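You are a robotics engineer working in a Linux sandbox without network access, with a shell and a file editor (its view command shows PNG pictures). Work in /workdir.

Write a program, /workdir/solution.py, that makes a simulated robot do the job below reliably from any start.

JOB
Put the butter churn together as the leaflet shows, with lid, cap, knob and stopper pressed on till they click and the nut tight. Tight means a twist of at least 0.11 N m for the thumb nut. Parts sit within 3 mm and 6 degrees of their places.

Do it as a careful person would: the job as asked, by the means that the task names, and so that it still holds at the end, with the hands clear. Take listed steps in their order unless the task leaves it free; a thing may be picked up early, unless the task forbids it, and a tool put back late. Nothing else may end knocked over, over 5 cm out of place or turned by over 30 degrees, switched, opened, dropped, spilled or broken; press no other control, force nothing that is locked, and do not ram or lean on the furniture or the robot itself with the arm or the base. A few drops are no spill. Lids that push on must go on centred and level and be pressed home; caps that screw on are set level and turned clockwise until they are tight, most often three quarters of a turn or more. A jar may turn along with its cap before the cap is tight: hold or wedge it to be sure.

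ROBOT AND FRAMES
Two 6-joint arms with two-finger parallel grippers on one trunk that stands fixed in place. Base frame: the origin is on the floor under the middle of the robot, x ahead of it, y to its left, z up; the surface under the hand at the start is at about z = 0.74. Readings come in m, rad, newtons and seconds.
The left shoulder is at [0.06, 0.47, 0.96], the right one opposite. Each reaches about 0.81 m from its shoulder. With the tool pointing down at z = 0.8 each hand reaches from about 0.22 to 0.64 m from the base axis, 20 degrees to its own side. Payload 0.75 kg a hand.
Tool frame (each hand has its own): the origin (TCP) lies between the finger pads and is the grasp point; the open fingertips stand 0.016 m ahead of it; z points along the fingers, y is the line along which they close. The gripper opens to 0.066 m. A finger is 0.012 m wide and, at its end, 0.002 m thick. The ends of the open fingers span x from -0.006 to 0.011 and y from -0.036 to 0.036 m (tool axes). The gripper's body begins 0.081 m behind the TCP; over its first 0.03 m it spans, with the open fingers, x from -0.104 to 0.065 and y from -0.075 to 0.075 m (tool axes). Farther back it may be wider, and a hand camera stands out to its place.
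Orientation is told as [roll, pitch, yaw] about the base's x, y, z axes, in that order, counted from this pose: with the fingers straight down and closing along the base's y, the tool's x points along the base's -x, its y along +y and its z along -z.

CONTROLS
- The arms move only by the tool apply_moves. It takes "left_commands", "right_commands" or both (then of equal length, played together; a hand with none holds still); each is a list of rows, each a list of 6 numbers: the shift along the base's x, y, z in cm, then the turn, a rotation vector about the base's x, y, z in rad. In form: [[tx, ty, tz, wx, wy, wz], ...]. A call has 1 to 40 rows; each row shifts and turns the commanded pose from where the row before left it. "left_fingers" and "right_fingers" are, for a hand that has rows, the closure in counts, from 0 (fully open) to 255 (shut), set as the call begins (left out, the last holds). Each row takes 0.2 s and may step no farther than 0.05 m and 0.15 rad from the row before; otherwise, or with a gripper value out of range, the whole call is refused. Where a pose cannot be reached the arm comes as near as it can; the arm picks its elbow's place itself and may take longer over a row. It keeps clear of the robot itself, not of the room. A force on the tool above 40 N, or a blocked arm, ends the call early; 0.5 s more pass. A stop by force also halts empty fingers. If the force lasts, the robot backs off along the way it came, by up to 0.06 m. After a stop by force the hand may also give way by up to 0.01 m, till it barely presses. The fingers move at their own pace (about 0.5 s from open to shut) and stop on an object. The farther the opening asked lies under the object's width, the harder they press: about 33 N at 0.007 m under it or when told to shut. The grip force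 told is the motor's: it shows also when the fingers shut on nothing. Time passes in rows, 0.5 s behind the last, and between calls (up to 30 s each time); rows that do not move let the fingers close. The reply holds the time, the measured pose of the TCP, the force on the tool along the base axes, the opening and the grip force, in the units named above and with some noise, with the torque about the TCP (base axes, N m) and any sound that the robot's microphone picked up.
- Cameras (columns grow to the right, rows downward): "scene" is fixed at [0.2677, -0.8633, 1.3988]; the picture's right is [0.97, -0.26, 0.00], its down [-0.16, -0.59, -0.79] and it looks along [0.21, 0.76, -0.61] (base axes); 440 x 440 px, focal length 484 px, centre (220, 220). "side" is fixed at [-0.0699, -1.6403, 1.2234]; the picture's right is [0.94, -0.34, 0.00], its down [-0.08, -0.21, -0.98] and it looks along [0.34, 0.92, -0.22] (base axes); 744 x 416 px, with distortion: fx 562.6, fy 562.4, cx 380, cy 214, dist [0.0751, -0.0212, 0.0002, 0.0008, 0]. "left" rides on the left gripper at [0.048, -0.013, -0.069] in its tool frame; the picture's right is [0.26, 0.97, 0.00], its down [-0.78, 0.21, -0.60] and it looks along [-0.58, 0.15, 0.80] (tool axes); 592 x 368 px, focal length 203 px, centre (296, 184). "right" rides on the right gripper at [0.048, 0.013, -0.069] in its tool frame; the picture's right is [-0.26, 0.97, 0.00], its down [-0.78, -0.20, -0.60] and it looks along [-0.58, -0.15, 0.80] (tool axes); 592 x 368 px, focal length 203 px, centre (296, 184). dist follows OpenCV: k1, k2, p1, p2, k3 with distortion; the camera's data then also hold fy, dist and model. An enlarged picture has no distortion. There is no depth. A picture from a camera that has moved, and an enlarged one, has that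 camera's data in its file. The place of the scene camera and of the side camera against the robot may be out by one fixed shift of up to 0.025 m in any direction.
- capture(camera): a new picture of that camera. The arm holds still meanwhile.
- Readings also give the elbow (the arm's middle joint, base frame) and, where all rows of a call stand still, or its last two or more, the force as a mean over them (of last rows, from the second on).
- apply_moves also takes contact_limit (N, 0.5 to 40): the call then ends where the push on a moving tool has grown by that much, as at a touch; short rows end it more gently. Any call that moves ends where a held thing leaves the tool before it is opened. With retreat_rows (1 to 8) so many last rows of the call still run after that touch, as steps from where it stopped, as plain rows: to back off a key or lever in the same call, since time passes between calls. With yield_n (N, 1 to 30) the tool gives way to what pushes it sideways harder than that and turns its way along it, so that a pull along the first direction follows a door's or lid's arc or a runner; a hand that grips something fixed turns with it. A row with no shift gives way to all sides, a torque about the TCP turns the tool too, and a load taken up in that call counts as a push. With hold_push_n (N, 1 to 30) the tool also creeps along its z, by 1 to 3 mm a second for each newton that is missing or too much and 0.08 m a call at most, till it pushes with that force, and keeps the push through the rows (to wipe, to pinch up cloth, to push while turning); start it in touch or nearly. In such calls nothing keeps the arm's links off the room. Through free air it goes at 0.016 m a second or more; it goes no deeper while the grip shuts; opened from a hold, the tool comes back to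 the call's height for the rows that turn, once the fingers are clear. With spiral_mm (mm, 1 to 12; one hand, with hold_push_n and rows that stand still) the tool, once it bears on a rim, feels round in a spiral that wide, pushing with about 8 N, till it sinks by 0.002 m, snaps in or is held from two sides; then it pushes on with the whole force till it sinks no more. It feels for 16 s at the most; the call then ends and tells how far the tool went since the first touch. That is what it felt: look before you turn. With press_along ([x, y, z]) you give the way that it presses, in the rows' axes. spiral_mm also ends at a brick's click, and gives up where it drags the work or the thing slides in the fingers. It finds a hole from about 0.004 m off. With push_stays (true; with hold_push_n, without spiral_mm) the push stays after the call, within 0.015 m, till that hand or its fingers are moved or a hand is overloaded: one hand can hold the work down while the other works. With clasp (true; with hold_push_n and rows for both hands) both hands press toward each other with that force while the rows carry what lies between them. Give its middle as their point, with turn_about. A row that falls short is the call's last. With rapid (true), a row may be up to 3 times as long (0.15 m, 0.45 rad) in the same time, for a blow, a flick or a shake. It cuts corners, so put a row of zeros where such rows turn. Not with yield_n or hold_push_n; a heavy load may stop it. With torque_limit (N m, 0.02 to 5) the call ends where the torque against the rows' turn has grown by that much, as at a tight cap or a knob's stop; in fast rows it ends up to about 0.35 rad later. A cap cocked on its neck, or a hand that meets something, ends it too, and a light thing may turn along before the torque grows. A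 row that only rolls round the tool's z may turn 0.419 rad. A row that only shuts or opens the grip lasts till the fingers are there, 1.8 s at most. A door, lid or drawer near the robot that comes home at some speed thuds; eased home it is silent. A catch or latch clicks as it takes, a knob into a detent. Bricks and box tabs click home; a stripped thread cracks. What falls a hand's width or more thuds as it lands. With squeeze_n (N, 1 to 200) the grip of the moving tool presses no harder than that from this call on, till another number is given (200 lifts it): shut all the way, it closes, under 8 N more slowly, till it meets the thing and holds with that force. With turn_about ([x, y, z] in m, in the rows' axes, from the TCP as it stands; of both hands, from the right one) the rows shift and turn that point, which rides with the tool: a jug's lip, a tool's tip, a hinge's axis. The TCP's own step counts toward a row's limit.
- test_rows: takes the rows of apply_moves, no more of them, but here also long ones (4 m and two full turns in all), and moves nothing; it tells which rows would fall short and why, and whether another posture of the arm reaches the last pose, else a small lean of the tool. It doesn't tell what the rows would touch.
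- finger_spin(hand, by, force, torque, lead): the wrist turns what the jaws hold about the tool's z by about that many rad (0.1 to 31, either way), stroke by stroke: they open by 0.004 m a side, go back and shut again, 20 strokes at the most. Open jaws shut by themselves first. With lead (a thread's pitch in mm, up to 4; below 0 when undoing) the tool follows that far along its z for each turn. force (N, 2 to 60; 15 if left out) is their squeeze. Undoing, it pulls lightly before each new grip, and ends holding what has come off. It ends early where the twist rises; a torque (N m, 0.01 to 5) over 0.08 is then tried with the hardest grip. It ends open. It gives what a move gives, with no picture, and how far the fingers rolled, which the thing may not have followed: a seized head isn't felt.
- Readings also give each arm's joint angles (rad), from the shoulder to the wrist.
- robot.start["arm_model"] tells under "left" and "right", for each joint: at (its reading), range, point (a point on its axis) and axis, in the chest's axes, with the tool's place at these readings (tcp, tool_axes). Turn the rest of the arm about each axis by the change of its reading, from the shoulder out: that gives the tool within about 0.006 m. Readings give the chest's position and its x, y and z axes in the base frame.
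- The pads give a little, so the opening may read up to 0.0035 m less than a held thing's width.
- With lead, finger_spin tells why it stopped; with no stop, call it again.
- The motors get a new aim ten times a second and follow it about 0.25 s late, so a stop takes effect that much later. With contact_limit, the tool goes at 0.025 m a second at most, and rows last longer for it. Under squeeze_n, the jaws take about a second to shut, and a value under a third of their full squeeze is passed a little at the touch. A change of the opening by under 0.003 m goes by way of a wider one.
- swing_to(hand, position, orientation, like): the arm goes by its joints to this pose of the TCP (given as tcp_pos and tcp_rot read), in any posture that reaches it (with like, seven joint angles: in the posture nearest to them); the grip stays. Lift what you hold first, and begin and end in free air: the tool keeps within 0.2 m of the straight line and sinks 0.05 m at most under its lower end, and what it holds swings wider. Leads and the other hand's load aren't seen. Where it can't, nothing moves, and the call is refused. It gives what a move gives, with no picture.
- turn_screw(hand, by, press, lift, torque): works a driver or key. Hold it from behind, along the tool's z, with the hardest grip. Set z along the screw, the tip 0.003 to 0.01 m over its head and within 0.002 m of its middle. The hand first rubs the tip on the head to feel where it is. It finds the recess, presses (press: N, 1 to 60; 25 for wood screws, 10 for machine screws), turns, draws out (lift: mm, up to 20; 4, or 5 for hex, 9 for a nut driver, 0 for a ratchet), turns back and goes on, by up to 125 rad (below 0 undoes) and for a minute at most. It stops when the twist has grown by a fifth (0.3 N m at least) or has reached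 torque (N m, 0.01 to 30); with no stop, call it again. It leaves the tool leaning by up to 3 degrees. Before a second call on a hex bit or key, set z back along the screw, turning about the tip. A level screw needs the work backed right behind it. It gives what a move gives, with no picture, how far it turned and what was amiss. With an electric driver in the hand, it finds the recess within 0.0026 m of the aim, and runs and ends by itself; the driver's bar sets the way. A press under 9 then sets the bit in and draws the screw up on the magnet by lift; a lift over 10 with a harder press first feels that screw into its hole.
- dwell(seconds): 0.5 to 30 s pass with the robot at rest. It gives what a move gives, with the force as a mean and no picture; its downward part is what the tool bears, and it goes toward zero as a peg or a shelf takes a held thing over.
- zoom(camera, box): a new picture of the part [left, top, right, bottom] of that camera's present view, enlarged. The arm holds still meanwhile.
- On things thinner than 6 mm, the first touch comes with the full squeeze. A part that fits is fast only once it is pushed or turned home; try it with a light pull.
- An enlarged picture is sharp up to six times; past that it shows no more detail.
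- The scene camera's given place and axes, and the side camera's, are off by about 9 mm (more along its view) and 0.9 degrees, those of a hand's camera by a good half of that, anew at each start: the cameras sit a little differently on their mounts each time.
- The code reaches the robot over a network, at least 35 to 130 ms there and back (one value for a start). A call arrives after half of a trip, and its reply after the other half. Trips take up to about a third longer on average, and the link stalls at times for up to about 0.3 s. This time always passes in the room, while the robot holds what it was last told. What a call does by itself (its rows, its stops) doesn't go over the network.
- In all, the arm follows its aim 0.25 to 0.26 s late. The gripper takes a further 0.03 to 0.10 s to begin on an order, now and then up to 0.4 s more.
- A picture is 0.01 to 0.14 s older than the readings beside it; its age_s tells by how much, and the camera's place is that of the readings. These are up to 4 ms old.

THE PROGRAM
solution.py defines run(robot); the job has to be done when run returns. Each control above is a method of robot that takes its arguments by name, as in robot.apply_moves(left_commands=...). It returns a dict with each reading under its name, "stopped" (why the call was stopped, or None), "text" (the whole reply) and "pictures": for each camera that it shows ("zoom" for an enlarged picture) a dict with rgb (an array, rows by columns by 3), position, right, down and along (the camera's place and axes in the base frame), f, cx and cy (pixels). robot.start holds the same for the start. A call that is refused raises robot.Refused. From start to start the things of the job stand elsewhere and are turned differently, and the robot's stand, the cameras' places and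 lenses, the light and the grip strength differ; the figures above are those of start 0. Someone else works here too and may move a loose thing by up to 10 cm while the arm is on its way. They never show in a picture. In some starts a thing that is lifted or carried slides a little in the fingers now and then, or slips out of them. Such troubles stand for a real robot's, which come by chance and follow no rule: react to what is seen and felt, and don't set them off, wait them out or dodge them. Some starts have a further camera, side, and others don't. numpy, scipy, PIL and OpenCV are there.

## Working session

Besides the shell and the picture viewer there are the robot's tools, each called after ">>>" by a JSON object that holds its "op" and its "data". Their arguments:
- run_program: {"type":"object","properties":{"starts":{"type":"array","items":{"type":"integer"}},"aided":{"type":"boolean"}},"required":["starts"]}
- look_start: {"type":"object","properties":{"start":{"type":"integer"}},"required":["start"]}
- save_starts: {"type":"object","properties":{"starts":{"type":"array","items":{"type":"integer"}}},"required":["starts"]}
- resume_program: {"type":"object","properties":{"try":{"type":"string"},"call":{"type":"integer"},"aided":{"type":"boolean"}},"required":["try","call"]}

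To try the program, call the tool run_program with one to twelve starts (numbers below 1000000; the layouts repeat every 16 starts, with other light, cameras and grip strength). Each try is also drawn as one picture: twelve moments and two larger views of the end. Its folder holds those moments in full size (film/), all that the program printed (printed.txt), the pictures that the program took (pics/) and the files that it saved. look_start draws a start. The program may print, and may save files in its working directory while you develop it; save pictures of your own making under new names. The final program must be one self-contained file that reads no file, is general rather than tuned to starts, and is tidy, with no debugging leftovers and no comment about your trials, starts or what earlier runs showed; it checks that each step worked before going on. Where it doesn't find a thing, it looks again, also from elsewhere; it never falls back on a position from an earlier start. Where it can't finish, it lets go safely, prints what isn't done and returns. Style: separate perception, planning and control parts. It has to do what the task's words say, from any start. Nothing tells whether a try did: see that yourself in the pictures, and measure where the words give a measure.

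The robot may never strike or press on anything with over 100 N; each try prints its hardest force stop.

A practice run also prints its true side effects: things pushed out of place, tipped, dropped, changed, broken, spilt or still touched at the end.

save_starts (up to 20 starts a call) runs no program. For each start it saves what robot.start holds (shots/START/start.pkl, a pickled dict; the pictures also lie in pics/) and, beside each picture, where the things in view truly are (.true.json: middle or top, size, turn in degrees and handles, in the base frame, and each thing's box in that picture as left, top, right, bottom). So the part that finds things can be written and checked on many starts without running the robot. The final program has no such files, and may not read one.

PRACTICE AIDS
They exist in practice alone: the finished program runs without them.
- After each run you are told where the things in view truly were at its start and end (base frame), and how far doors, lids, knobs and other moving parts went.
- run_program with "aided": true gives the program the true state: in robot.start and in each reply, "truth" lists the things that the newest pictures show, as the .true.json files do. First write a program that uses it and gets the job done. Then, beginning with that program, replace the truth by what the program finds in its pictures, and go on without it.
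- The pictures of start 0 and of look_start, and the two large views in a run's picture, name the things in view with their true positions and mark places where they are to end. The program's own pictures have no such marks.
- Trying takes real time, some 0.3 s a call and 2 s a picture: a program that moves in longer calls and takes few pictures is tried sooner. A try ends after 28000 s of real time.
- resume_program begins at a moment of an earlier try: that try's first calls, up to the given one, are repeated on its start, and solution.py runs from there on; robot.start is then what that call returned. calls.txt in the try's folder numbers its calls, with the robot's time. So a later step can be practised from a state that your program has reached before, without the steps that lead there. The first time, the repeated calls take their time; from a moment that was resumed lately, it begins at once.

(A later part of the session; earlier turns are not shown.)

```bash
cd /workdir; cp solution.py tmp/dev056.py; cp final_052.py solution.py; F='truth \(gear\|wheel\|cap\|knob\|stopper\|leaflet\|cloth\|muslin\|gun\|jar\)'; grep "scout nut\|closer nut\|SURVEY" runs/056_start132/log.txt | cut -c1-330; sed -n '/===== nut/,$p' runs/056_start132/log.txt | grep -v "$F\|truth lid\|truth paddle" | cut -c1-170 | head -14; echo; sed -n '/===== paddle/,$p' runs/056_start141/log.txt | grep -v "$F\|truth nut\|lean " | cut -c1-130 | head -64
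```

```text
[71 98s] scout nut 0.61 1.00 m0.61 n178 [745.1  48.5 752.2] tilt 40.8 yaw 6.6 err[340 269   3] T0 cpu 22
[71 98s] SURVEY [('lid', 'err[15  8 -1] T0'), ('jar', 'err[15 -2  7] T0'), ('paddle', 'err[12  1  4] T0'), ('wheel', 'err[  9 -17   5] T0'), ('stopper', 'err[  9 -29  -3] T0'), ('gear', 'err[ 10 -19  -3] T0'), ('knob', 'err[23 -5  4] T0'), ('cap', 'err[18 -4  5] T0'), ('nut', 'err[340 269   3] T0')]
[368 559s] ===== nut
[376 575s] sight nut 0.72 1.00 n155 [748.1  51.7 749. ] tilt 100.5 yaw 144.7 v128
[377 575s] SETBACK the left hand cannot take the nut 
[377 575s]    truth nut [0.409, -0.221, 0.754] 61.0 tilt 0 [0.748, 0.76]
[382 581s] sight nut 0.67 0.99 n151 [745.3  53.2 753.3] tilt 100.8 yaw 143.1 v129
[383 581s] SETBACK the left hand cannot take the nut 
[383 581s]    truth nut [0.409, -0.221, 0.754] 61.0 tilt 0 [0.748, 0.76]
[388 586s] sight nut 0.70 0.99 n139 [747.7  51.7 750.2] tilt 100.8 yaw 143.3 v130
[389 586s] SETBACK the left hand cannot take the nut 
[389 586s]    truth nut [0.409, -0.221, 0.754] 61.0 tilt 0 [0.748, 0.76]
[394 591s] sight nut 0.69 1.00 n184 [754.1  50.6 757.1] tilt 102.7 yaw 140.0 v131
[395 591s] SETBACK the left hand cannot take the nut 
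[395 591s]    truth nut [0.409, -0.221, 0.754] 61.0 tilt 0 [0.748, 0.76]
[400 596s] sight nut 0.68 1.00 n148 [755.7  50.  754.7] tilt 100.9 yaw 143.7 v132

[82 130s] ===== paddle
[86 137s] sight paddle 0.60 0.94 n324 [619.3 370.5 745.4] tilt 0.4 yaw 121.8 v11
[89 140s] sight paddle 0.03 0.04 n318 [627.3 366.3 732.3] tilt 1.5 yaw 119.7 v12
[89 140s] SETBACK the paddle is not where it was 
[89 140s]    truth paddle [0.558, 0.325, 0.775] -58.0 tilt 110 [0.697, 0.853]
[89 140s]    truth lid [0.475, 0.239, 0.777] 83.0 tilt 0 [0.748, 0.805]
[95 153s] scout paddle 0.54 0.96 m0.53 n324 [522.4 266.2 795.4] tilt 109.7 yaw -59.1 err[ 0  1 -4] T110 cpu 18
[102 161s] closer paddle 0.52 0.94 m0.51 n321 [523.7 265.7 795.5] tilt 109.7 yaw -59.0 err[ 1  1 -4] T110 v18
[110 166s] sight paddle 0.49 0.97 n321 [524.2 265.7 797.7] tilt 109.7 yaw -59.0 v24
[115 177s] sight paddle 0.60 0.81 n214 [521.7 263.9 802.1] tilt 109.9 yaw -58.9 v26
[117 182s] sight paddle 0.53 0.64 n310 [520.2 262.4 803.4] tilt 110.1 yaw -59.6 v27
[117 182s]   miss [-0.89  1.76 -4.3 ] 0.9
[119 184s] sight paddle 0.50 0.63 n308 [520.4 262.4 803.4] tilt 110.1 yaw -59.7 v28
[119 184s]   miss [-3.95  2.   -1.58] 0.7
[121 187s] sight paddle 0.51 0.63 n307 [520.3 262.4 803.3] tilt 110.1 yaw -59.8 v29
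[121 187s]   miss [-3.8   1.59 -1.76] 0.5
[123 189s] sight paddle 0.51 0.64 n306 [520.5 262.5 803.3] tilt 110.1 yaw -59.7 v30
[123 189s]   miss [-4.58  0.9  -1.06] 0.3
[125 192s] sight paddle 0.51 0.62 n309 [520.6 262.6 803.7] tilt 110.0 yaw -59.6 v31
[125 192s]   miss [-4.56  0.67 -0.97] 0.3
[127 194s] sight paddle 0.51 0.63 n308 [521.  262.7 803.1] tilt 110.1 yaw -59.8 v32
[127 194s]   miss [-3.77  1.53 -1.52] 0.3
[127 194s] SETBACK the left hand does not come to its place 
[127 194s]    truth paddle [0.559, 0.325, 0.775] -58.0 tilt 110 [0.697, 0.853]
[127 194s]    truth lid [0.476, 0.239, 0.777] 83.0 tilt 0 [0.748, 0.805]
[138 207s] sight paddle 0.51 0.96 n321 [524.7 265.5 797.6] tilt 109.7 yaw -59.0 v38
[143 218s] sight paddle 0.55 0.81 n255 [522.4 263.7 802.2] tilt 110.0 yaw -59.3 v40
[145 223s] sight paddle 0.51 0.64 n312 [521.2 262.4 803.1] tilt 110.2 yaw -59.8 v41
[145 223s]   miss [-0.75  0.26 -4.6 ] 0.7
[147 225s] sight paddle 0.51 0.63 n310 [521.9 262.7 803.7] tilt 110.1 yaw -59.9 v42
[147 225s]   miss [-2.49  0.56 -2.83] 0.6
[149 228s] sight paddle 0.53 0.64 n309 [522.2 262.4 803.2] tilt 110.1 yaw -59.9 v43
[149 228s]   miss [-3.27  0.07 -2.33] 0.3
[151 230s] sight paddle 0.51 0.60 n308 [523.6 262.6 803.5] tilt 110.1 yaw -60.1 v44
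[151 230s]   miss [-3.65 -0.47 -2.07] 0.4
[153 233s] sight paddle 0.50 0.64 n310 [524.  262.5 803.3] tilt 110.1 yaw -60.1 v45
[153 233s]   miss [-3.76  1.58 -1.61] 0.5
[155 235s] sight paddle 0.50 0.65 n309 [524.  262.6 803.6] tilt 110.2 yaw -60.4 v46
[155 235s]   miss [-3.68  1.38 -1.8 ] 0.3
[155 235s] SETBACK the left hand does not come to its place 
[155 235s]    truth paddle [0.562, 0.325, 0.775] -58.0 tilt 110 [0.697, 0.853]
[155 235s]    truth lid [0.478, 0.239, 0.777] 82.0 tilt 0 [0.748, 0.805]
[166 248s] sight paddle 0.49 0.96 n321 [527.9 265.2 797.6] tilt 109.8 yaw -59.5 v52
[171 258s] sight paddle 0.56 0.76 n260 [525.4 263.6 802.4] tilt 109.8 yaw -59.6 v54
[173 263s] sight paddle 0.50 0.64 n312 [524.4 262.3 802.8] tilt 110.1 yaw -60.3 v55
[173 263s]   miss [-1.08  0.38 -4.03] 0.7
[175 265s] sight paddle 0.51 0.65 n311 [524.7 262.5 803.4] tilt 110.1 yaw -60.3 v56
[175 265s]   miss [-1.98  0.17 -3.37] 0.4
[177 268s] sight paddle 0.51 0.63 n312 [525.5 262.2 803.5] tilt 110.1 yaw -60.4 v57
[177 268s]   miss [-2.2   0.52 -3.04] 0.4
[179 270s] sight paddle 0.51 0.64 n310 [525.2 262.3 803.4] tilt 110.2 yaw -60.4 v58
[179 270s]   miss [-2.29  0.56 -2.99] 0.3
[181 273s] sight paddle 0.51 0.65 n309 [527.2 261.6 803.4] tilt 110.2 yaw -60.8 v59
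[181 273s]   miss [-2.63  0.33 -2.89] 0.6
[183 275s] sight paddle 0.52 0.63 n310 [527.3 261.5 803.3] tilt 110.1 yaw -60.8 v60
[183 275s]   miss [-2.85  0.6  -2.49] 0.3
[183 275s] SETBACK the left hand does not come to its place 
[183 275s]    truth paddle [0.566, 0.323, 0.775] -59.0 tilt 110 [0.697, 0.853]
[183 275s]    truth lid [0.481, 0.238, 0.777] 82.0 tilt 0 [0.748, 0.805]
[194 287s] sight paddle 0.49 0.96 n318 [531.2 263.9 797.6] tilt 109.7 yaw -60.0 v66
[199 298s] sight paddle 0.54 0.71 n259 [528.3 261.2 802.1] tilt 109.9 yaw -60.3 v68
[201 303s] sight paddle 0.57 0.67 n273 [528.4 259.7 803.2] tilt 110.0 yaw -60.8 v69
[201 303s]   miss [-4.08  1.17 -5.21] 1.0
[203 306s] sight paddle 0.55 0.64 n272 [529.5 259.3 803.1] tilt 110.0 yaw -61.0 v70
```

```bash
cd /workdir; python3 tools.py tmp/o.png 3 0.72 runs/056_start132/v128.jpg runs/056_start132/v132.jpg runs/056_start141/v024.jpg runs/056_start141/v026.jpg runs/056_start141/v030.jpg runs/056_start141/v046.jpg; sed -n 1,169p src/c2_search.py
```

```text
# The merit from which a fit counts as the part, and that from which no other stance or place is tried.
FOUND, LIKELY, SURE = 0.27, 0.42, 0.55

# Hue in degrees, its tolerance, and the least and greatest saturation of each coloured material.
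HUES = {"red": (0, 14, 0.36, 1.0), "blue": (213, 22, 0.42, 1.0), "green": (122, 40, 0.2, 1.0),
        "wood": (28, 10, 0.33, 0.78), "brass": (42, 13, 0.62, 1.0), "ivory": (36, 22, 0.10, 0.36)}


def ramp(values, low, high):
    return np.clip((values - low) / (high - low), 0, 1)


def material_maps(rgb):
    """For each material, how well each pixel's colour suits it."""
    hue, saturation, value = cv2.split(cv2.cvtColor(rgb.astype(np.float32) / 255, cv2.COLOR_RGB2HSV))
    maps = {name: ramp(np.abs(wrap(hue - middle, 360)), 1.5 * width, 0.7 * width) * ramp(value, 0.06, 0.14)
            * ramp(saturation, low - 0.06, low + 0.04) * ramp(saturation, high + 0.1, high)
            for name, (middle, width, low, high) in HUES.items()}
    maps["ivory"] = np.maximum(maps["ivory"], 0.75 * ramp(saturation, 0.25, 0.15)) * ramp(value, 0.25, 0.45)
    maps["black"] = ramp(value, 0.36, 0.2) * ramp(saturation * value, 0.12, 0.05)
    maps["steel"] = ramp(saturation, 0.35, 0.2) * ramp(value, 0.12, 0.25)
    return np.array([maps[name] for name in MATERIALS])


def direction_maps(view):
    """For each of eight directions, how clear an edge with that normal lies near each pixel."""
    across, down = (cv2.Sobel(view.blurred(0.7), cv2.CV_32F, *order) / 4 for order in ((1, 0), (0, 1)))
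    xx, yy, xy = (np.mean(a * b, axis=2) for a, b in ((across, across), (down, down), (across, down)))
    power, angle = np.hypot(xx - yy, 2 * xy), np.arctan2(2 * xy, xx - yy) / 2
    clear = power / (power + max(0.05, 2.5 * np.sqrt(np.median(power))) ** 2)
    maps = [(clear * np.cos(angle - k * np.pi / 8) ** 12).astype(np.float32) for k in range(8)]
    return np.array([0.5 * m + 0.5 * cv2.dilate(m, np.ones((3, 3))) for m in maps])


def aimed(view, point, scale, half):
    """The view turned toward a point, at so many pixels per metre there and so many to each side."""
    rotation = turn_onto(view.camera[:3, 2], point - view.eye) @ view.camera[:3, :3]
    f = scale * norm(point - view.eye)
    source, target = (np.array([[a, 0, c[0]], [0, a, c[1]], [0, 0, 1]])
                      for a, c in ((view.f, view.centre), (f, (half, half))))
    warp = source @ view.camera[:3, :3].T @ rotation @ np.linalg.inv(target)
    smooth = cv2.GaussianBlur(view.rgb, (0, 0), max(0.3, 0.4 * view.scale(point) / scale))
    rgb = cv2.warpPerspective(smooth, warp, (2 * half + 1,) * 2, flags=cv2.INTER_LINEAR | cv2.WARP_INVERSE_MAP,
                              borderMode=cv2.BORDER_REPLICATE)
    return View({"rgb": rgb, "f": f, "cx": half + 0.5, "cy": half + 0.5}, pose(view.eye, rotation))


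def slide(shape, guesses, view, radius, grain):
    """Slides each guessed pose across the view; gives (score, pose) at its best place, best first."""
    outlines = []
    for guess in guesses:
        points, _, _ = view.edges(shape, guess)
        outlines.append(carry(guess, points))
    shown = np.vstack(outlines)
    if len(shown) < 8:
        return []
    middle = (shown.min(axis=0) + shown.max(axis=0)) / 2
    scale = min(1 / grain, view.scale(middle))
    travel = int(radius * scale) + 1
    size = int(np.linalg.norm(shown - middle, axis=1).max() * scale * 1.3) + 2
    local = aimed(view, middle, scale, travel + size)
    local.screens = view.screens
    maps = np.concatenate([direction_maps(local), material_maps(local.rgb)])
    windows = np.lib.stride_tricks.sliding_window_view(maps, (2 * travel + 1,) * 2, axis=(1, 2))
    offsets = np.hypot(*np.mgrid[-travel:travel + 1, -travel:travel + 1]) / travel
    results = []
    for guess in guesses:
        _, pixels, normals = local.edges(shape, guess)
        spots, materials = shape.patches(carry(inverse(guess), view.eye))
        seen = local.shows(carry(guess, spots))
        directions = np.round(np.arctan2(normals[:, 1], normals[:, 0]) * 8 / np.pi).astype(int) % 8
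        scores = -0.05 * offsets ** 2
        for weight, layers, places in ((0.7, directions, pixels),
                                       (0.3, 8 + materials[seen], local.project(carry(guess, spots[seen])))):
            some = np.random.default_rng(0).permutation(len(layers))[:300]
            if len(some):
                columns, rows = np.clip(np.round(places[some]).astype(int) - travel, 0, 2 * size).T
                scores = scores + weight * windows[layers[some], rows, columns].mean(axis=0)
        row, column = np.unravel_index(np.argmax(scores), scores.shape)
        ray = local.ray(local.centre + (column - travel, row - travel))
        results.append((scores[row, column], turned_about(guess, turn_onto(middle - view.eye, ray), view.eye)))
    return sorted(results, key=lambda result: -result[0])


class Survey:
    """A view spread out on a level, in which the patches that may be parts are picked out."""

    STEP = 2 * MM

    def __init__(self, view, middle, radius):
        offsets = np.arange(-radius, radius, self.STEP)
        self.view = view
        self.points = np.dstack([*np.meshgrid(middle[0] + offsets, middle[1] + offsets),
                                 np.full((len(offsets),) * 2, middle[2])])
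        self.free = view.shows(self.points.reshape(-1, 3)).reshape(self.points.shape[:2])
        smooth = cv2.GaussianBlur(view.rgb, (0, 0), max(0.4, 0.3 * view.scale(middle) * self.STEP))
        rgb = cv2.remap(smooth, view.project(self.points).astype(np.float32), None, cv2.INTER_LINEAR,
                        borderMode=cv2.BORDER_REPLICATE)
        self.materials = dict(zip(MATERIALS, material_maps(rgb)))
        self.tones, ground = (np.log(image + np.float32(20)) for image in (rgb, cv2.medianBlur(rgb, 35)))
        self.contrast = ramp(np.abs(self.tones - ground).max(axis=2), 0.04, 0.2)
        self.inside = ndimage.binary_erosion(self.free, iterations=2)

    def blobs(self, material, radius):
        """How much more of a material there is at each place than round it."""
        suits = self.materials[material]
        if material in ("ivory", "steel"):
            suits = 0.3 * (1 - self.materials["green"]) + 0.7 * np.maximum(suits, 0.6 * self.materials["steel"])
            suits = suits * self.contrast
        inner, outer = (cv2.GaussianBlur((suits * self.inside).astype(np.float32), (0, 0), share * radius / self.STEP,
                                         borderType=cv2.BORDER_CONSTANT) for share in (0.6, 1.3))
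        return inner - outer

    def rings(self, radii):
        """How well edges follow circles of these radii round each place."""
        across, down = (cv2.Sobel(self.tones.mean(axis=2), cv2.CV_32F, *order) / 4 for order in ((1, 0), (0, 1)))
        edges = (across + 1j * down) ** 2
        edges *= self.inside / (np.abs(edges) + 0.05 ** 2)
        reach = int(max(radii) / self.STEP) + 4
        offsets = np.add.outer(1j * np.arange(-reach, reach + 1), np.arange(-reach, reach + 1))
        kernel = sum(np.exp(-0.5 * (np.abs(offsets) - radius / self.STEP) ** 2) for radius in radii)
        return signal.fftconvolve(edges, kernel / kernel.sum() * np.exp(-2j * np.angle(offsets)), "same").real

    def patches(self, part):
        """The places where the part's mark may be, as (strength, point). The glass shows by the rings of its foot."""
        strength = self.rings(JAR_RINGS * MM) if part is JAR else self.blobs(part.material, part.mark[1])
        peaks = (strength > 0.07) & (strength == ndimage.maximum_filter(strength, int(3 * part.mark[1] / self.STEP)))
        level = self.points[0, 0, 2] + part.mark[0] - 0.01
        return [(float(value), self.view.on_level(self.view.project(point), level))
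                for value, point in zip(strength[peaks], self.points[peaks])]

    def boards(self):
        """Places on the green boards, a centimetre apart."""
        green = ndimage.binary_opening((self.materials["green"] > 0.5) & self.free, iterations=8)
        return self.points[::5, ::5, :2][green[::5, ::5]]

    def share(self, material, points):
        """How much of the ground at the points is of a material."""
        cells = np.round((np.asarray(points)[:, :2] - self.points[0, 0, :2]) / self.STEP).astype(int)
        columns, rows = np.clip(cells, 0, len(self.free) - 1).T
        free = self.free[rows, columns]
        return float(self.materials[material][rows, columns][free].mean()) if free.any() else 0.0


def standing_poses(part, point):
    """The part upright, turned every way, with its mark at a point."""
    return [spun(angle, point - Z * part.mark[0]) for angle in np.arange(0, part.period or DEG, 10 * DEG)]


def spun_poses(part, frame, most=7.5 * DEG):
    """The part turned either way, by so much at most."""
    most, step = min(most, part.period / 2), (2.5 if most < 10 * DEG else 5) * DEG
    return [frame @ spun(k * step) for k in sorted(range(-round(most / step), round(most / step) + 1), key=abs)]


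def leaning_poses(part, frame, angles, count):
    """The part tipped about its mark by these angles (degrees) in all directions."""
    pivot = carry(frame, Z * part.mark[0])
    return [turned_about(frame, turn(way * angle * DEG), pivot) for angle in angles for way in circle(count)]


def fallen_poses(part, point, tilt):
    """The part on its side, with its mark over a point that was found for it standing."""
    spins = np.arange(0, part.period or DEG, 45 * DEG)
    poses = [frame for spin in spins
             for frame in leaning_poses(part, spun(spin, point - Z * part.mark[0]), [tilt], 24)]
    return [shifted(frame, Z * (point[2] - part.mark[0] - part.lowest(frame))) for frame in poses]
```

View /workdir/tmp/o.png

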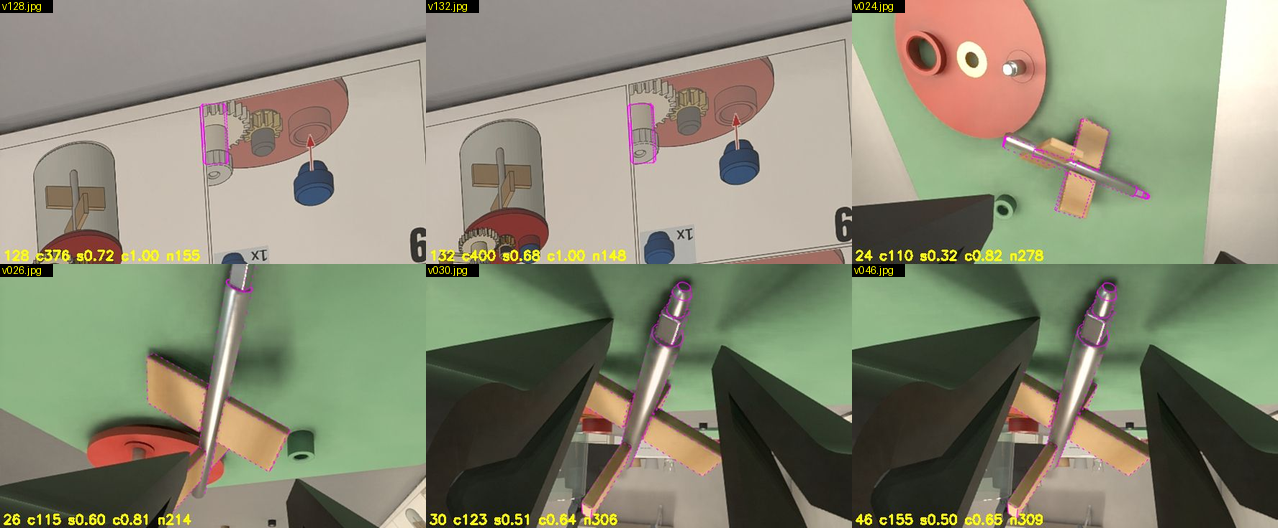

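```bash
cd /workdir; ls; wc -l src/*.py; cmp solution.py final_052.py && echo safe; diff -rq src src_056
```

```text
an5.py
build.sh
build_final.sh
calib.py
calib_shapes.py
dv.py
exp1.py
exp2.py
exp3.py
exp4.py
exp5.py
exp6.py
exp7.py
exp8.py
final_052.py
job1.py
job2.py
job3.py
job4.py
job5.py
job6.py
job7.py
ld.py
meas.py
pics
runs
shots
solution.py
src
src_036
src_037
src_040
src_045
src_047
src_048
src_049
src_050
src_051
src_052
src_056
src_old
start0
tmp
tools.py
   197 src/a_geometry.py
   164 src/b2_parts.py
   189 src/b_shapes.py
    77 src/base0.py
   169 src/c2_search.py
   231 src/c3_eye.py
   162 src/c_fit.py
   221 src/d_plan.py
    73 src/dev.py
   201 src/e_control.py
   496 src/f_hand.py
   675 src/g_job.py
  2855 total
safe
```

```bash
cd /workdir; cat src/c3_eye.py; cat src/d_plan.py
```

```text
def colour_share(shape, frame, view):
    """How well the picture's colours agree with the shape's materials."""
    spots, materials = shape.patches(carry(inverse(frame), view.eye))
    spots = carry(frame, spots)
    seen = view.shows(spots)
    if not seen.any():
        return 0.5
    pixels = view.project(spots[seen]).astype(np.float32)[None]
    colours = cv2.remap(cv2.blur(view.rgb, (3, 3)), pixels, None, cv2.INTER_LINEAR)
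    return float(material_maps(colours)[materials[seen], 0, np.arange(seen.sum())].mean())


def best_fit(shape, guesses, view, radius, freedom, depths=(0,), keep=4):
    """Searches a view round the guesses, nearer and farther too, and fits the likeliest."""
    size = float(np.ptp(shape.creases[:, :3], axis=0).max())
    grain = float(np.clip(size / 50, 0.4 * MM, 1.3 * MM))
    middle = shape.creases[:, :3].mean(axis=0)
    guesses = [shifted(guess, unit(carry(guess, middle) - view.eye) * depth) for guess in guesses for depth in depths]
    if size > 0.11 and radius > 0.007:
        guesses += [shifted(guesses[len(depths) // 2], way * share * radius)
                    for share in (0.4, 0.8) for way in circle(8)]
    best = Fit(guesses[0])
    for _, guess in slide(shape, guesses, view, radius, grain)[:keep]:
        fit = fit_pose(shape, guess, [view], max(3.5 * grain, 2 * MM), freedom)
        fit.colour = colour_share(shape, fit.frame, view)
        if fit.merit > best.merit:
            best = fit
    if size > 0.07 and freedom[1] > 0.03:
        best = rocked(shape, best, view, freedom)
    best.shown = best.count / max(len(shape.outline(carry(inverse(best.frame), view.eye))[0]), 1)
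    return best


def rocked(shape, fit, view, freedom):
    """A tall or wide thing can fit at its foot and miss at its top: tries it leaning each way."""
    for lap in range(3):
        start = fit
        for way in circle(6) @ turn(Z * lap):
            other = fit_pose(shape, start.frame @ pose(rotation=turn(way * 2 * DEG)), [view], 3 * MM, freedom)
            if other.score > fit.score + 0.01 and other.count > 0.8 * fit.count:
                fit = other
        if fit is start:
            break
    fit.colour = colour_share(shape, fit.frame, view)
    return fit


def any_stance(part, fit, guess, measure):
    """Where a part does not fit upright, tries whether it leans on an edge or has fallen over."""
    if fit.merit >= SURE or part in (JAR, LID):
        return fit
    frame = fit.frame if fit.merit > 0.2 else guess
    point = carry(frame, Z * part.mark[0])
    uprights = [spun(heading(frame[:3, 0]) + spin * DEG, point - Z * part.mark[0])
                for spin in ((0, 10, -10) if part is GEAR else (0,))]
    stances = [[leaning for upright in uprights for leaning in leaning_poses(part, upright, (14, 28), 10)]]
    stances += [fallen_poses(part, np.r_[point[:2], part.mark[0] + part.lowest(frame)], tilt) for tilt in part.lies]
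    for other in map(measure, stances):
        if other.merit > fit.merit + 0.04:
            fit = other
    return fit


def discounted(part, fit, level=GROUND):
    """Marks down a fit that is mostly hidden, or far off the level on which the part must rest."""
    fit.score *= ramp(fit.shown, 0.2, 0.65) * ramp(abs(part.lowest(fit.frame) - level), 0.045, 0.025)
    return fit


def settled(part, fit, level=GROUND):
    fit.frame = shifted(fit.frame, Z * (level - part.lowest(fit.frame)))
    return fit


def search(part, surveys, known, mistaken, level=GROUND):
    """The best fit of a part in the surveys, away from the known parts and from places that have proved wrong."""
    known = {other: frame for other, frame in known.items() if other is not part}
    radius = 0.012 + 0.1 * part.size

    def measure(view, poses):
        view = copy.copy(view)
        view.screens = view.screens + [(other.shape, frame) for other, frame in known.items()
                                       if norm((frame[:3, 3] - poses[0][:3, 3])[:2]) < other.size + part.size]
        fit = best_fit(part.shape, poses, view, radius, (20 * MM, 0.2, 0.3))
        return settled(part, discounted(part, fit, level), level)

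    def is_free(view, point):
        hidden = (other.shape.hides(carry(inverse(frame), [point - Z * 0.01]), carry(inverse(frame), view.eye))[0]
                  for other, frame in known.items() if other is not JAR)
        return point[0] < FARTHEST and not any(hidden) and all(norm((point - wrong)[:2]) > 0.03 for wrong in mistaken)

    spots = sorted(((strength, survey.view, point) for survey in surveys for strength, point in survey.patches(part)
                    if is_free(survey.view, point)), key=lambda spot: -spot[0])
    tried = []
    for strength, view, point in spots[:12]:
        poses = standing_poses(part, point)
        fit = measure(view, poses)
        if fit.merit >= SURE:
            return fit
        tried.append((strength + fit.merit, view, poses[0], fit))
    best = Fit(pose())
    for _, view, guess, fit in sorted(tried, key=lambda entry: -entry[0])[:5]:
        best = max(best, any_stance(part, fit, guess, partial(measure, view)), key=lambda fit: fit.merit)
        if best.merit >= SURE:
            break
    return best


class HandCamera:
    """The camera on one hand. It measures its own place from the fingers, and the errors of the joints' readings
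    from things known to stand upright, so that it can tell where the fingers truly point."""

    ERROR_RANGE, ERROR_DRIFT = np.array([[0, 1, 1, 3, 3, 3], [0, 0.2, 0.2, 0.3, 0.2, 0.1]]) * DEG

    def __init__(self, robot, arm):
        self.robot, self.arm = robot, arm
        self.blank = View(robot.start["pictures"][arm.hand])
        self.given = inverse(arm.tool) @ self.blank.camera
        self.mount = self.given.copy()
        self.errors, self.covariance = np.zeros(6), np.diag(self.ERROR_RANGE ** 2)

    def joint_axes(self, tool):
        return self.arm.body.chain(self.arm.body.posture(tool))[0]

    def twist(self, tool):
        """The turn from the tool's pose as it is read to the true one."""
        return turn(self.errors @ self.joint_axes(tool))

    def as_read(self, hand):
        tool = hand
        for _ in range(2):
            tool = pose(hand[:3, 3], self.twist(tool).T @ hand[:3, :3])
        return tool

    @property
    def hand(self):
        tool = self.arm.tool
        return pose(tool[:3, 3], self.twist(tool) @ tool[:3, :3])

    def view(self, points=None, margin=0.0, screens=()):
        """A new picture, enlarged to the given points and a margin round them."""
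        self.blank.camera = self.hand @ self.mount
        picture = take_picture(self.robot, self.arm.hand, self.blank, points, margin)
        self.arm.notice(camera_pose(picture) @ inverse(self.given))
        hand = self.hand
        view = View(picture, hand @ self.mount, [(jaws(self.arm.width), hand), *screens])
        view.hand = hand
        return view

    def locate(self, shape, guesses, radius, freedom=(10 * MM, 0.08, 0.2), depths=(0,), screens=(), keep=4):
        """Finds a shape within a radius of the guesses, and looks closer where that pays."""
        corners = shape.creases[::5, :3]
        view = self.view(np.vstack([carry(guess, corners) for guess in guesses]), radius, screens)
        fit = best_fit(shape, guesses, view, radius, freedom, depths, keep)
        if fit.merit > 0.15 and radius > 0.25 * np.ptp(corners, axis=0).max():
            view = self.view(carry(fit.frame, corners), 3 * MM, screens)
            fit = best_fit(shape, [fit.frame], view, 3 * MM, freedom, (-2 * MM, 0, 2 * MM), 2)
        fit.hand = view.hand
        SHOW(view, shape, fit)  #dev
        return fit

    def track(self, shape, frame, screens=(), freedom=(3 * MM, 0.004, 0.003)):
        """Follows a shape whose turn is known and whose place is nearly so, even where little of it shows."""
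        view = self.view(carry(frame, shape.creases[::5, :3]), 7 * MM, screens)
        fit = max((fit_pose(shape, frame, [view], search * MM, freedom) for search in (1.5, 4)), key=lambda f: f.score)
        if fit.score < 0.65:
            slid = best_fit(shape, [frame], view, 9 * MM, freedom, (-4 * MM, 0, 4 * MM))
            fit = slid if slid.score > fit.score + 0.03 and slid.count > 0.6 * fit.count else fit
        fit.colour, fit.hand = colour_share(shape, fit.frame, view), view.hand
        SHOW(view, shape, fit)  #dev
        return fit

    def takes_in(self, points, hand):
        """Whether all the points would be in the picture with the hand in a pose."""
        self.blank.camera, self.blank.screens = hand @ self.mount, []
        return self.blank.shows(points, 10).all()

    def foresee(self, shape, frame, hand, screens=(), point=(0, 0, 0)):
        """How uncertain a point of a shape would be if it were measured with the hand in a pose."""
        self.blank.camera, self.blank.screens = hand @ self.mount, [(jaws(self.arm.width), hand), *screens]
        points, _, normals = self.blank.edges(shape, frame)
        _, rates = edge_misses(self.blank, frame, points, normals, 0.0)
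        prior = np.diag(1 / np.repeat((20 * MM, 0.03, 0.1), (3, 2, 1)) ** 2)
        return Fit(frame, spread_of_pose=np.linalg.inv(rates.T @ rates + prior)).doubt(point)

    def level(self, fit, noise):
        """A Kalman step on the joints' errors, from a thing that stands upright; moves the fit to match."""
        rates, before = self.joint_axes(self.arm.tool)[:, :2].T, self.twist(self.arm.tool)
        covariance = self.covariance + np.diag(self.ERROR_DRIFT ** 2)
        gain = covariance @ rates.T @ np.linalg.inv(rates @ covariance @ rates.T + np.eye(2) * noise ** 2)
        self.errors = self.errors + gain @ turn_vector(turn_onto(fit.frame[:3, 2], Z))[:2]
        self.covariance = covariance - gain @ rates @ covariance
        correction = self.twist(self.arm.tool) @ before.T
        fit.frame, fit.hand = (turned_about(frame, correction, fit.hand[:3, 3]) for frame in (fit.frame, fit.hand))

    def finger_views(self):
        """The fingers as they stand, wide and enlarged, in the tool's frame."""
        tips = carry(self.hand, [FINGERTIP + Y * side * self.arm.width / 2 for side in (-1, 1)])
        views = [self.view(), self.view(tips, 0.018)]
        for view in views:
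            view.camera, view.screens = self.given, []
        return [(jaws(self.arm.width), view) for view in views]

    def calibrate(self, sights):
        shapes, views = map(list, zip(*sights))
        guesses = [pose(unit(FINGERTIP - self.given[:3, 3]) * depth) for depth in np.arange(-14, 15, 4) * MM]
        fit = max((fit_pose(shapes, guess, views, 3 * MM, (6 * MM, 0.01, 0.01), pose())
                   for _, guess in slide(shapes[0], guesses, views[0], 0.016, 0.5 * MM)[:3]), key=lambda f: f.score)
        self.mount = inverse(fit.frame) @ self.given
        log('calib', self.arm.hand, round(fit.score, 2), fit.frame[:3, 3] * 1e3, turn_vector(fit.frame[:3, :3]) / DEG)  #dev
        return fit.score > 0.55


def take_picture(robot, camera, wide, points=None, margin=0.0):
    """The camera's whole picture, or the part of it that holds the points."""
    if points is not None:
        points = np.asarray(points)
        pixels = wide.project(points)
        border = (margin * (1.0 + 0.5 * np.linalg.norm(pixels - wide.centre, axis=1) / wide.f)
                  * np.array([wide.scale(point) for point in points]))[:, None]
        low, high = (np.clip(corner, 0, wide.size) for corner in
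                     ((pixels - border).min(axis=0), (pixels + border).max(axis=0)))
        share = max(np.max((high - low) / wide.size), 1 / 6)
        if share < 0.85:
            half = wide.size * share / 2
            middle = np.clip((low + high) / 2, half, wide.size - half)
            box = [int(round(v)) for v in (*(middle - half), *(middle + half))]
            return robot.zoom(camera=camera, box=box)["pictures"]["zoom"]
    return robot.capture(camera=camera)["pictures"][camera]


# =============================================================================
# Planning
# =============================================================================

def lattice(low, high, step):
    """Points on the faces of a box given in mm."""
    axes = [np.linspace(a, b, 2 + int((b - a) / step)) for a, b in zip(low, high)]
    points = np.array(list(itertools.product(*axes)))
    return points[np.any((points == low) | (points == high), axis=1)] * MM


HAND_BODY = np.vstack([lattice((-22, -75, -111), (22, 75, -81), 24), lattice((38, -30, -105), (76, 30, -75), 24),
                       lattice((45, -30, -75), (64, 30, -56), 24), lattice((-104, -22, -140), (-20, 22, -95), 24),
                       lattice((-30, -35, -225), (30, 35, -111), 36)])


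def finger_points(opening):
    rings = np.array([finger_ring(z, opening, side) for side in (-1, 1)
                      for z in (16, 10, 3, -5, -14, -24, -36, -48, -62)])
    return np.vstack([rings, (rings + np.roll(rings, 1, axis=1)) / 2]).reshape(-1, 3) * MM


class Room:
    """Where the parts are believed to be, and how much space is left round them.

    The hands keep off the robot's stand and off all that lies behind the farthest part, where the leaflet leans.
    """

    STAND_FRONT, STAND_TOP, BACK_SLOPE = 0.17, 0.85, 0.45

    def __init__(self):
        self.places, self.last_seen, self.built, self.done = {}, {}, [], []
        self.back, self.boards = 0.6, np.zeros((0, 2))

    def update(self, part, frame):
        """Notes a part's place; the parts of the churn move together."""
        if part in self.built:
            change = frame @ inverse(self.places[part])
            for other in self.built:
                self.places[other] = change @ self.places[other]
        self.places[part] = frame
        self.back = max(self.back, carry(frame, part.hull)[:, 0].max() + 0.035)

    def add(self, part):
        if part not in self.built:
            self.built.append(part)

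    def snaps(self):
        return [part for part in self.built if part in SNAPS]

    def lose(self, part, point):
        self.places.pop(part, None)
        self.built = [other for other in self.built if other is not part]
        self.last_seen[part] = np.array(point)

    def note_boards(self, spots):
        self.boards = np.unique(np.round(np.vstack([self.boards, spots]), 2), axis=0)

    def neighbours(self, part, point, distance):
        return [other for other, frame in self.places.items()
                if other is not part and norm((frame[:3, 3] - point)[:2]) < distance + other.size / 2]

    def riders(self, part):
        return {other: np.array(place) * MM for other, place in RIDERS.get(part, {}).items() if other in self.done}

    def shape_of(self, part):
        """The part's shape with all that is fast on it, which helps to measure it."""
        return part.shape.joined([(other.shape, place) for other, place in self.riders(part).items()])

    def seat(self, part, spin=0.0):
        return self.places[SEATS[part][0]] @ seat_of(part, spin)

    def over_jar(self, point):
        return JAR in self.built and norm((point - self.places[JAR][:3, 3])[:2]) < 0.07

    def top_of_churn(self):
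        return max(part.highest(self.places[part]) for part in self.built)

    def clearance(self, points, without=()):
        """The least distance from the points to anything but the table."""
        least = min(np.min(np.maximum(points[:, 0] - self.STAND_FRONT, points[:, 2] - self.STAND_TOP)),
                    np.min(self.back + self.BACK_SLOPE * (points[:, 2] - TABLE) - points[:, 0]))
        for part, frame in self.places.items():
            local = (points - frame[:3, 3]) @ frame[:3, :3]
            local = local[np.abs(local - part.middle).max(axis=1) < part.size + 0.06]
            if len(local) and part not in without:
                least = min(least, part.distance(local))
        return float(least)

    def hand_clearance(self, hand, opening, without=(), floor=TABLE):
        """The space round the fingers, and that round the hand's body less what it needs beyond them."""
        body = carry(hand, HAND_BODY)
        return min(self.clearance(carry(hand, finger_points(opening)), without),
                   self.clearance(body) - 0.006, body[:, 2].min() - floor - 0.002)

    def in_the_way(self, points, shift):
        """The parts that the points would come close to if they were shifted."""
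        swept = np.vstack([points + shift * share for share in np.linspace(0, 1, 2 + int(norm(shift) / 0.02))])
        return [part for part, frame in self.places.items() if part.distance(carry(inverse(frame), swept))
                < min(0.03 if part is PADDLE else 0.015, part.distance(carry(inverse(frame), points)) - 0.002)]

    def board_cover(self, spot, shift, radius):
        """How many square centimetres of board a disc would run onto if it were shifted from a spot."""
        ahead = self.boards - spot
        along = np.clip(ahead @ shift / max(shift @ shift, 1e-9), 0, 1)
        return int(np.sum((np.linalg.norm(ahead - along[:, None] * shift, axis=1) < radius)
                          & (np.linalg.norm(ahead, axis=1) > radius)))

    def distance(self, part, spot):
        return np.linalg.norm(carry(self.places[part], part.hull)[:, :2] - spot, axis=1).min()

    def free_spot(self, spots, wanted):
        """The first of the spots on the table that has the wanted radius free, or else the roomiest."""
        return max(spots, key=lambda spot: min([wanted] + [self.distance(part, spot) for part in self.places]))


class Grip:
    """A way to take a part: the tool's pose in its frame, with the fingers leaning about the line they close on.

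    The nut is held near the axis of the wrist, all else in the middle of the fingertips, and the paddle's shaft
    the deeper the more it crosses them. Unless a grip is ready, the part has to be set down and taken anew,
    which the paddle on its narrow foot would hardly stand.
    """

    def __init__(self, part, hold, spin, lean, penalty):
        self.part, self.width, self.opening = part, hold.width, max(hold.width + 0.022, 0.036)
        self.ready = penalty < 0.6 and part.allows(lean, DEG)
        self.cost = penalty + 2 * abs(lean) + 0.5 * (lean != 0) + 10 * (part is PADDLE and not self.ready)
        rotation = turn(Z * spin) @ turn(Y * lean) @ TOOL_DOWN
        point = hold.point + Z * (24 if part is PADDLE else 4) * MM * abs(np.sin(lean))
        if part is JAR:
            point = turn(Z * spin) @ point
        tips = NUT_GRIP if part is NUT and lean == 0 else FINGERTIP - Z * 6 * MM * abs(np.sin(lean)) * (part is PADDLE)
        self.pose = pose(point - rotation @ tips, rotation)

    def fouls(self):
        """Whether the shut fingers would meet more of the part than the place where they hold it."""
        return self.part is not JAR and self.part.distance(carry(self.pose, finger_points(self.width + 0.002))) < 0


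def all_grips(part, frame, outward):
    """The grips on a part; those on a round one start from the way it leans, or else from a way outward."""
    way = frame[:3, :3].T @ (Z if frame[2, 2] < np.cos(8 * DEG) else outward)
    for hold in part.holds:
        for spin, penalty in hold.turns or [(heading(way) + angle, 0) for angle in np.arange(0, 360, 10) * DEG]:
            for lean in np.arange(-150, 151, 5) * DEG:
                if (frame[2, :3] @ (np.cos(spin), np.sin(spin), 0)) * np.sin(lean) + frame[2, 2] * np.cos(lean) > 0.5:
                    yield Grip(part, hold, spin, lean, penalty)


def standoff(part, frame, hand, space):
    """The pose straight above the hand's at which the fingertips leave that much space over the part."""
    return shifted(hand, Z * max(0.005, part.highest(frame) + space - carry(hand, FINGERTIP)[2]))


def meshing_turns(gear_turn, side):
    """Turns of the wheel on the lid at which its teeth mesh, with the crank over the lid, to one side of the filler."""
    pitch = 2 * np.pi / WHEEL_TEETH
    tooth = wrap(gear_turn + np.pi / GEAR_TEETH, 2 * np.pi / GEAR_TEETH)
    turns = pitch / 2 - tooth * GEAR_TEETH / WHEEL_TEETH + pitch * np.arange(WHEEL_TEETH)
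    return [np.pi + angle for angle in turns if 38 * DEG < side * wrap(angle) < 66 * DEG]


def route(body, room, start, goal, points, partner, floor, margin=0.03):
    """Joint angles along a way between two tool poses, or None if there is no clear one.

    The points that ride with the tool keep off the room, off the other hand's points and above the floor.
    """
    first, last = body.solve(start), body.solve(goal)
    partner = cKDTree(partner)

    def space(q):
        _, places, tool = body.chain(q)
        riding = carry(tool, points)
        forearm = places[2] + np.linspace(0, 1, 7)[:, None] * (places[3] - places[2])
        return min(room.clearance(riding), room.clearance(forearm) - 0.035,
                   partner.query(riding, distance_upper_bound=0.05)[0].min() - 0.01)

    def height(q):
        return carry(body.forward(q), points)[:, 2].min() - floor + margin

    def steps(a, b):
        ends = [body.forward(q) for q in (a, b)]
        distance, angle = gap(*ends)
        elbow_step = 0.04 if min(map(body.slack, ends)) < 0.045 else 0.1
        count = int(max(distance / 0.02, angle / 0.1, np.abs(a - b).max() / 0.1, abs(a[2] - b[2]) / elbow_step)) + 1
        return [a + (b - a) * k / count for k in range(1, count + 1)]

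    def raised(tool, level, reach):
        place = body.shoulder + turn(Z * body.bearing(tool[:3, 3])) @ X * min(reach, body.reach(tool[:3, 3]))
        return body.solve(pose([*place[:2], max(level, tool[2, 3])], tool[:3, :3]), 0.02)

    def length(way):
        return sum(gap(body.forward(a), body.forward(b))[0] + 0.02 for a, b in zip(way, way[1:]))

    def lack_at(q):
        """Near its ends a way may be as tight as they are."""
        at = body.forward(q)[:3, 3]
        return max(min(margin, *(left[k] - 0.003 + 0.3 * norm((at - end)[:2]) for end, left in ends)) - measure(q)
                   for k, measure in enumerate((space, height)))

    ends = [(body.forward(q)[:3, 3], (space(q), height(q))) for q in (first, last)]
    ways = [[first, last]]
    for level, reach in itertools.product(np.arange(0.80, 1.16, 0.04), (1.0, 0.56, 0.5, 0.42, 0.33, 0.25)):
        a, b = raised(start, level, reach), raised(goal, level, reach)
        ways += [[first, *vias, last] for vias in ([a], [b], [a, b]) if all(q is not None for q in vias)]
    best, best_lack = None, 0.6 * margin
    for way in sorted(ways, key=length):
        joints, lack = [q for a, b in zip(way, way[1:]) for q in steps(a, b)], 0.0
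        for q in joints:
            lack = max(lack, lack_at(q))
            if lack >= best_lack:
                break
        if lack < best_lack:
            best, best_lack = joints, lack
        if lack <= 0:
            break
    if best_lack > 0: log('route lacks', round(best_lack, 4))  #dev
    return best
```

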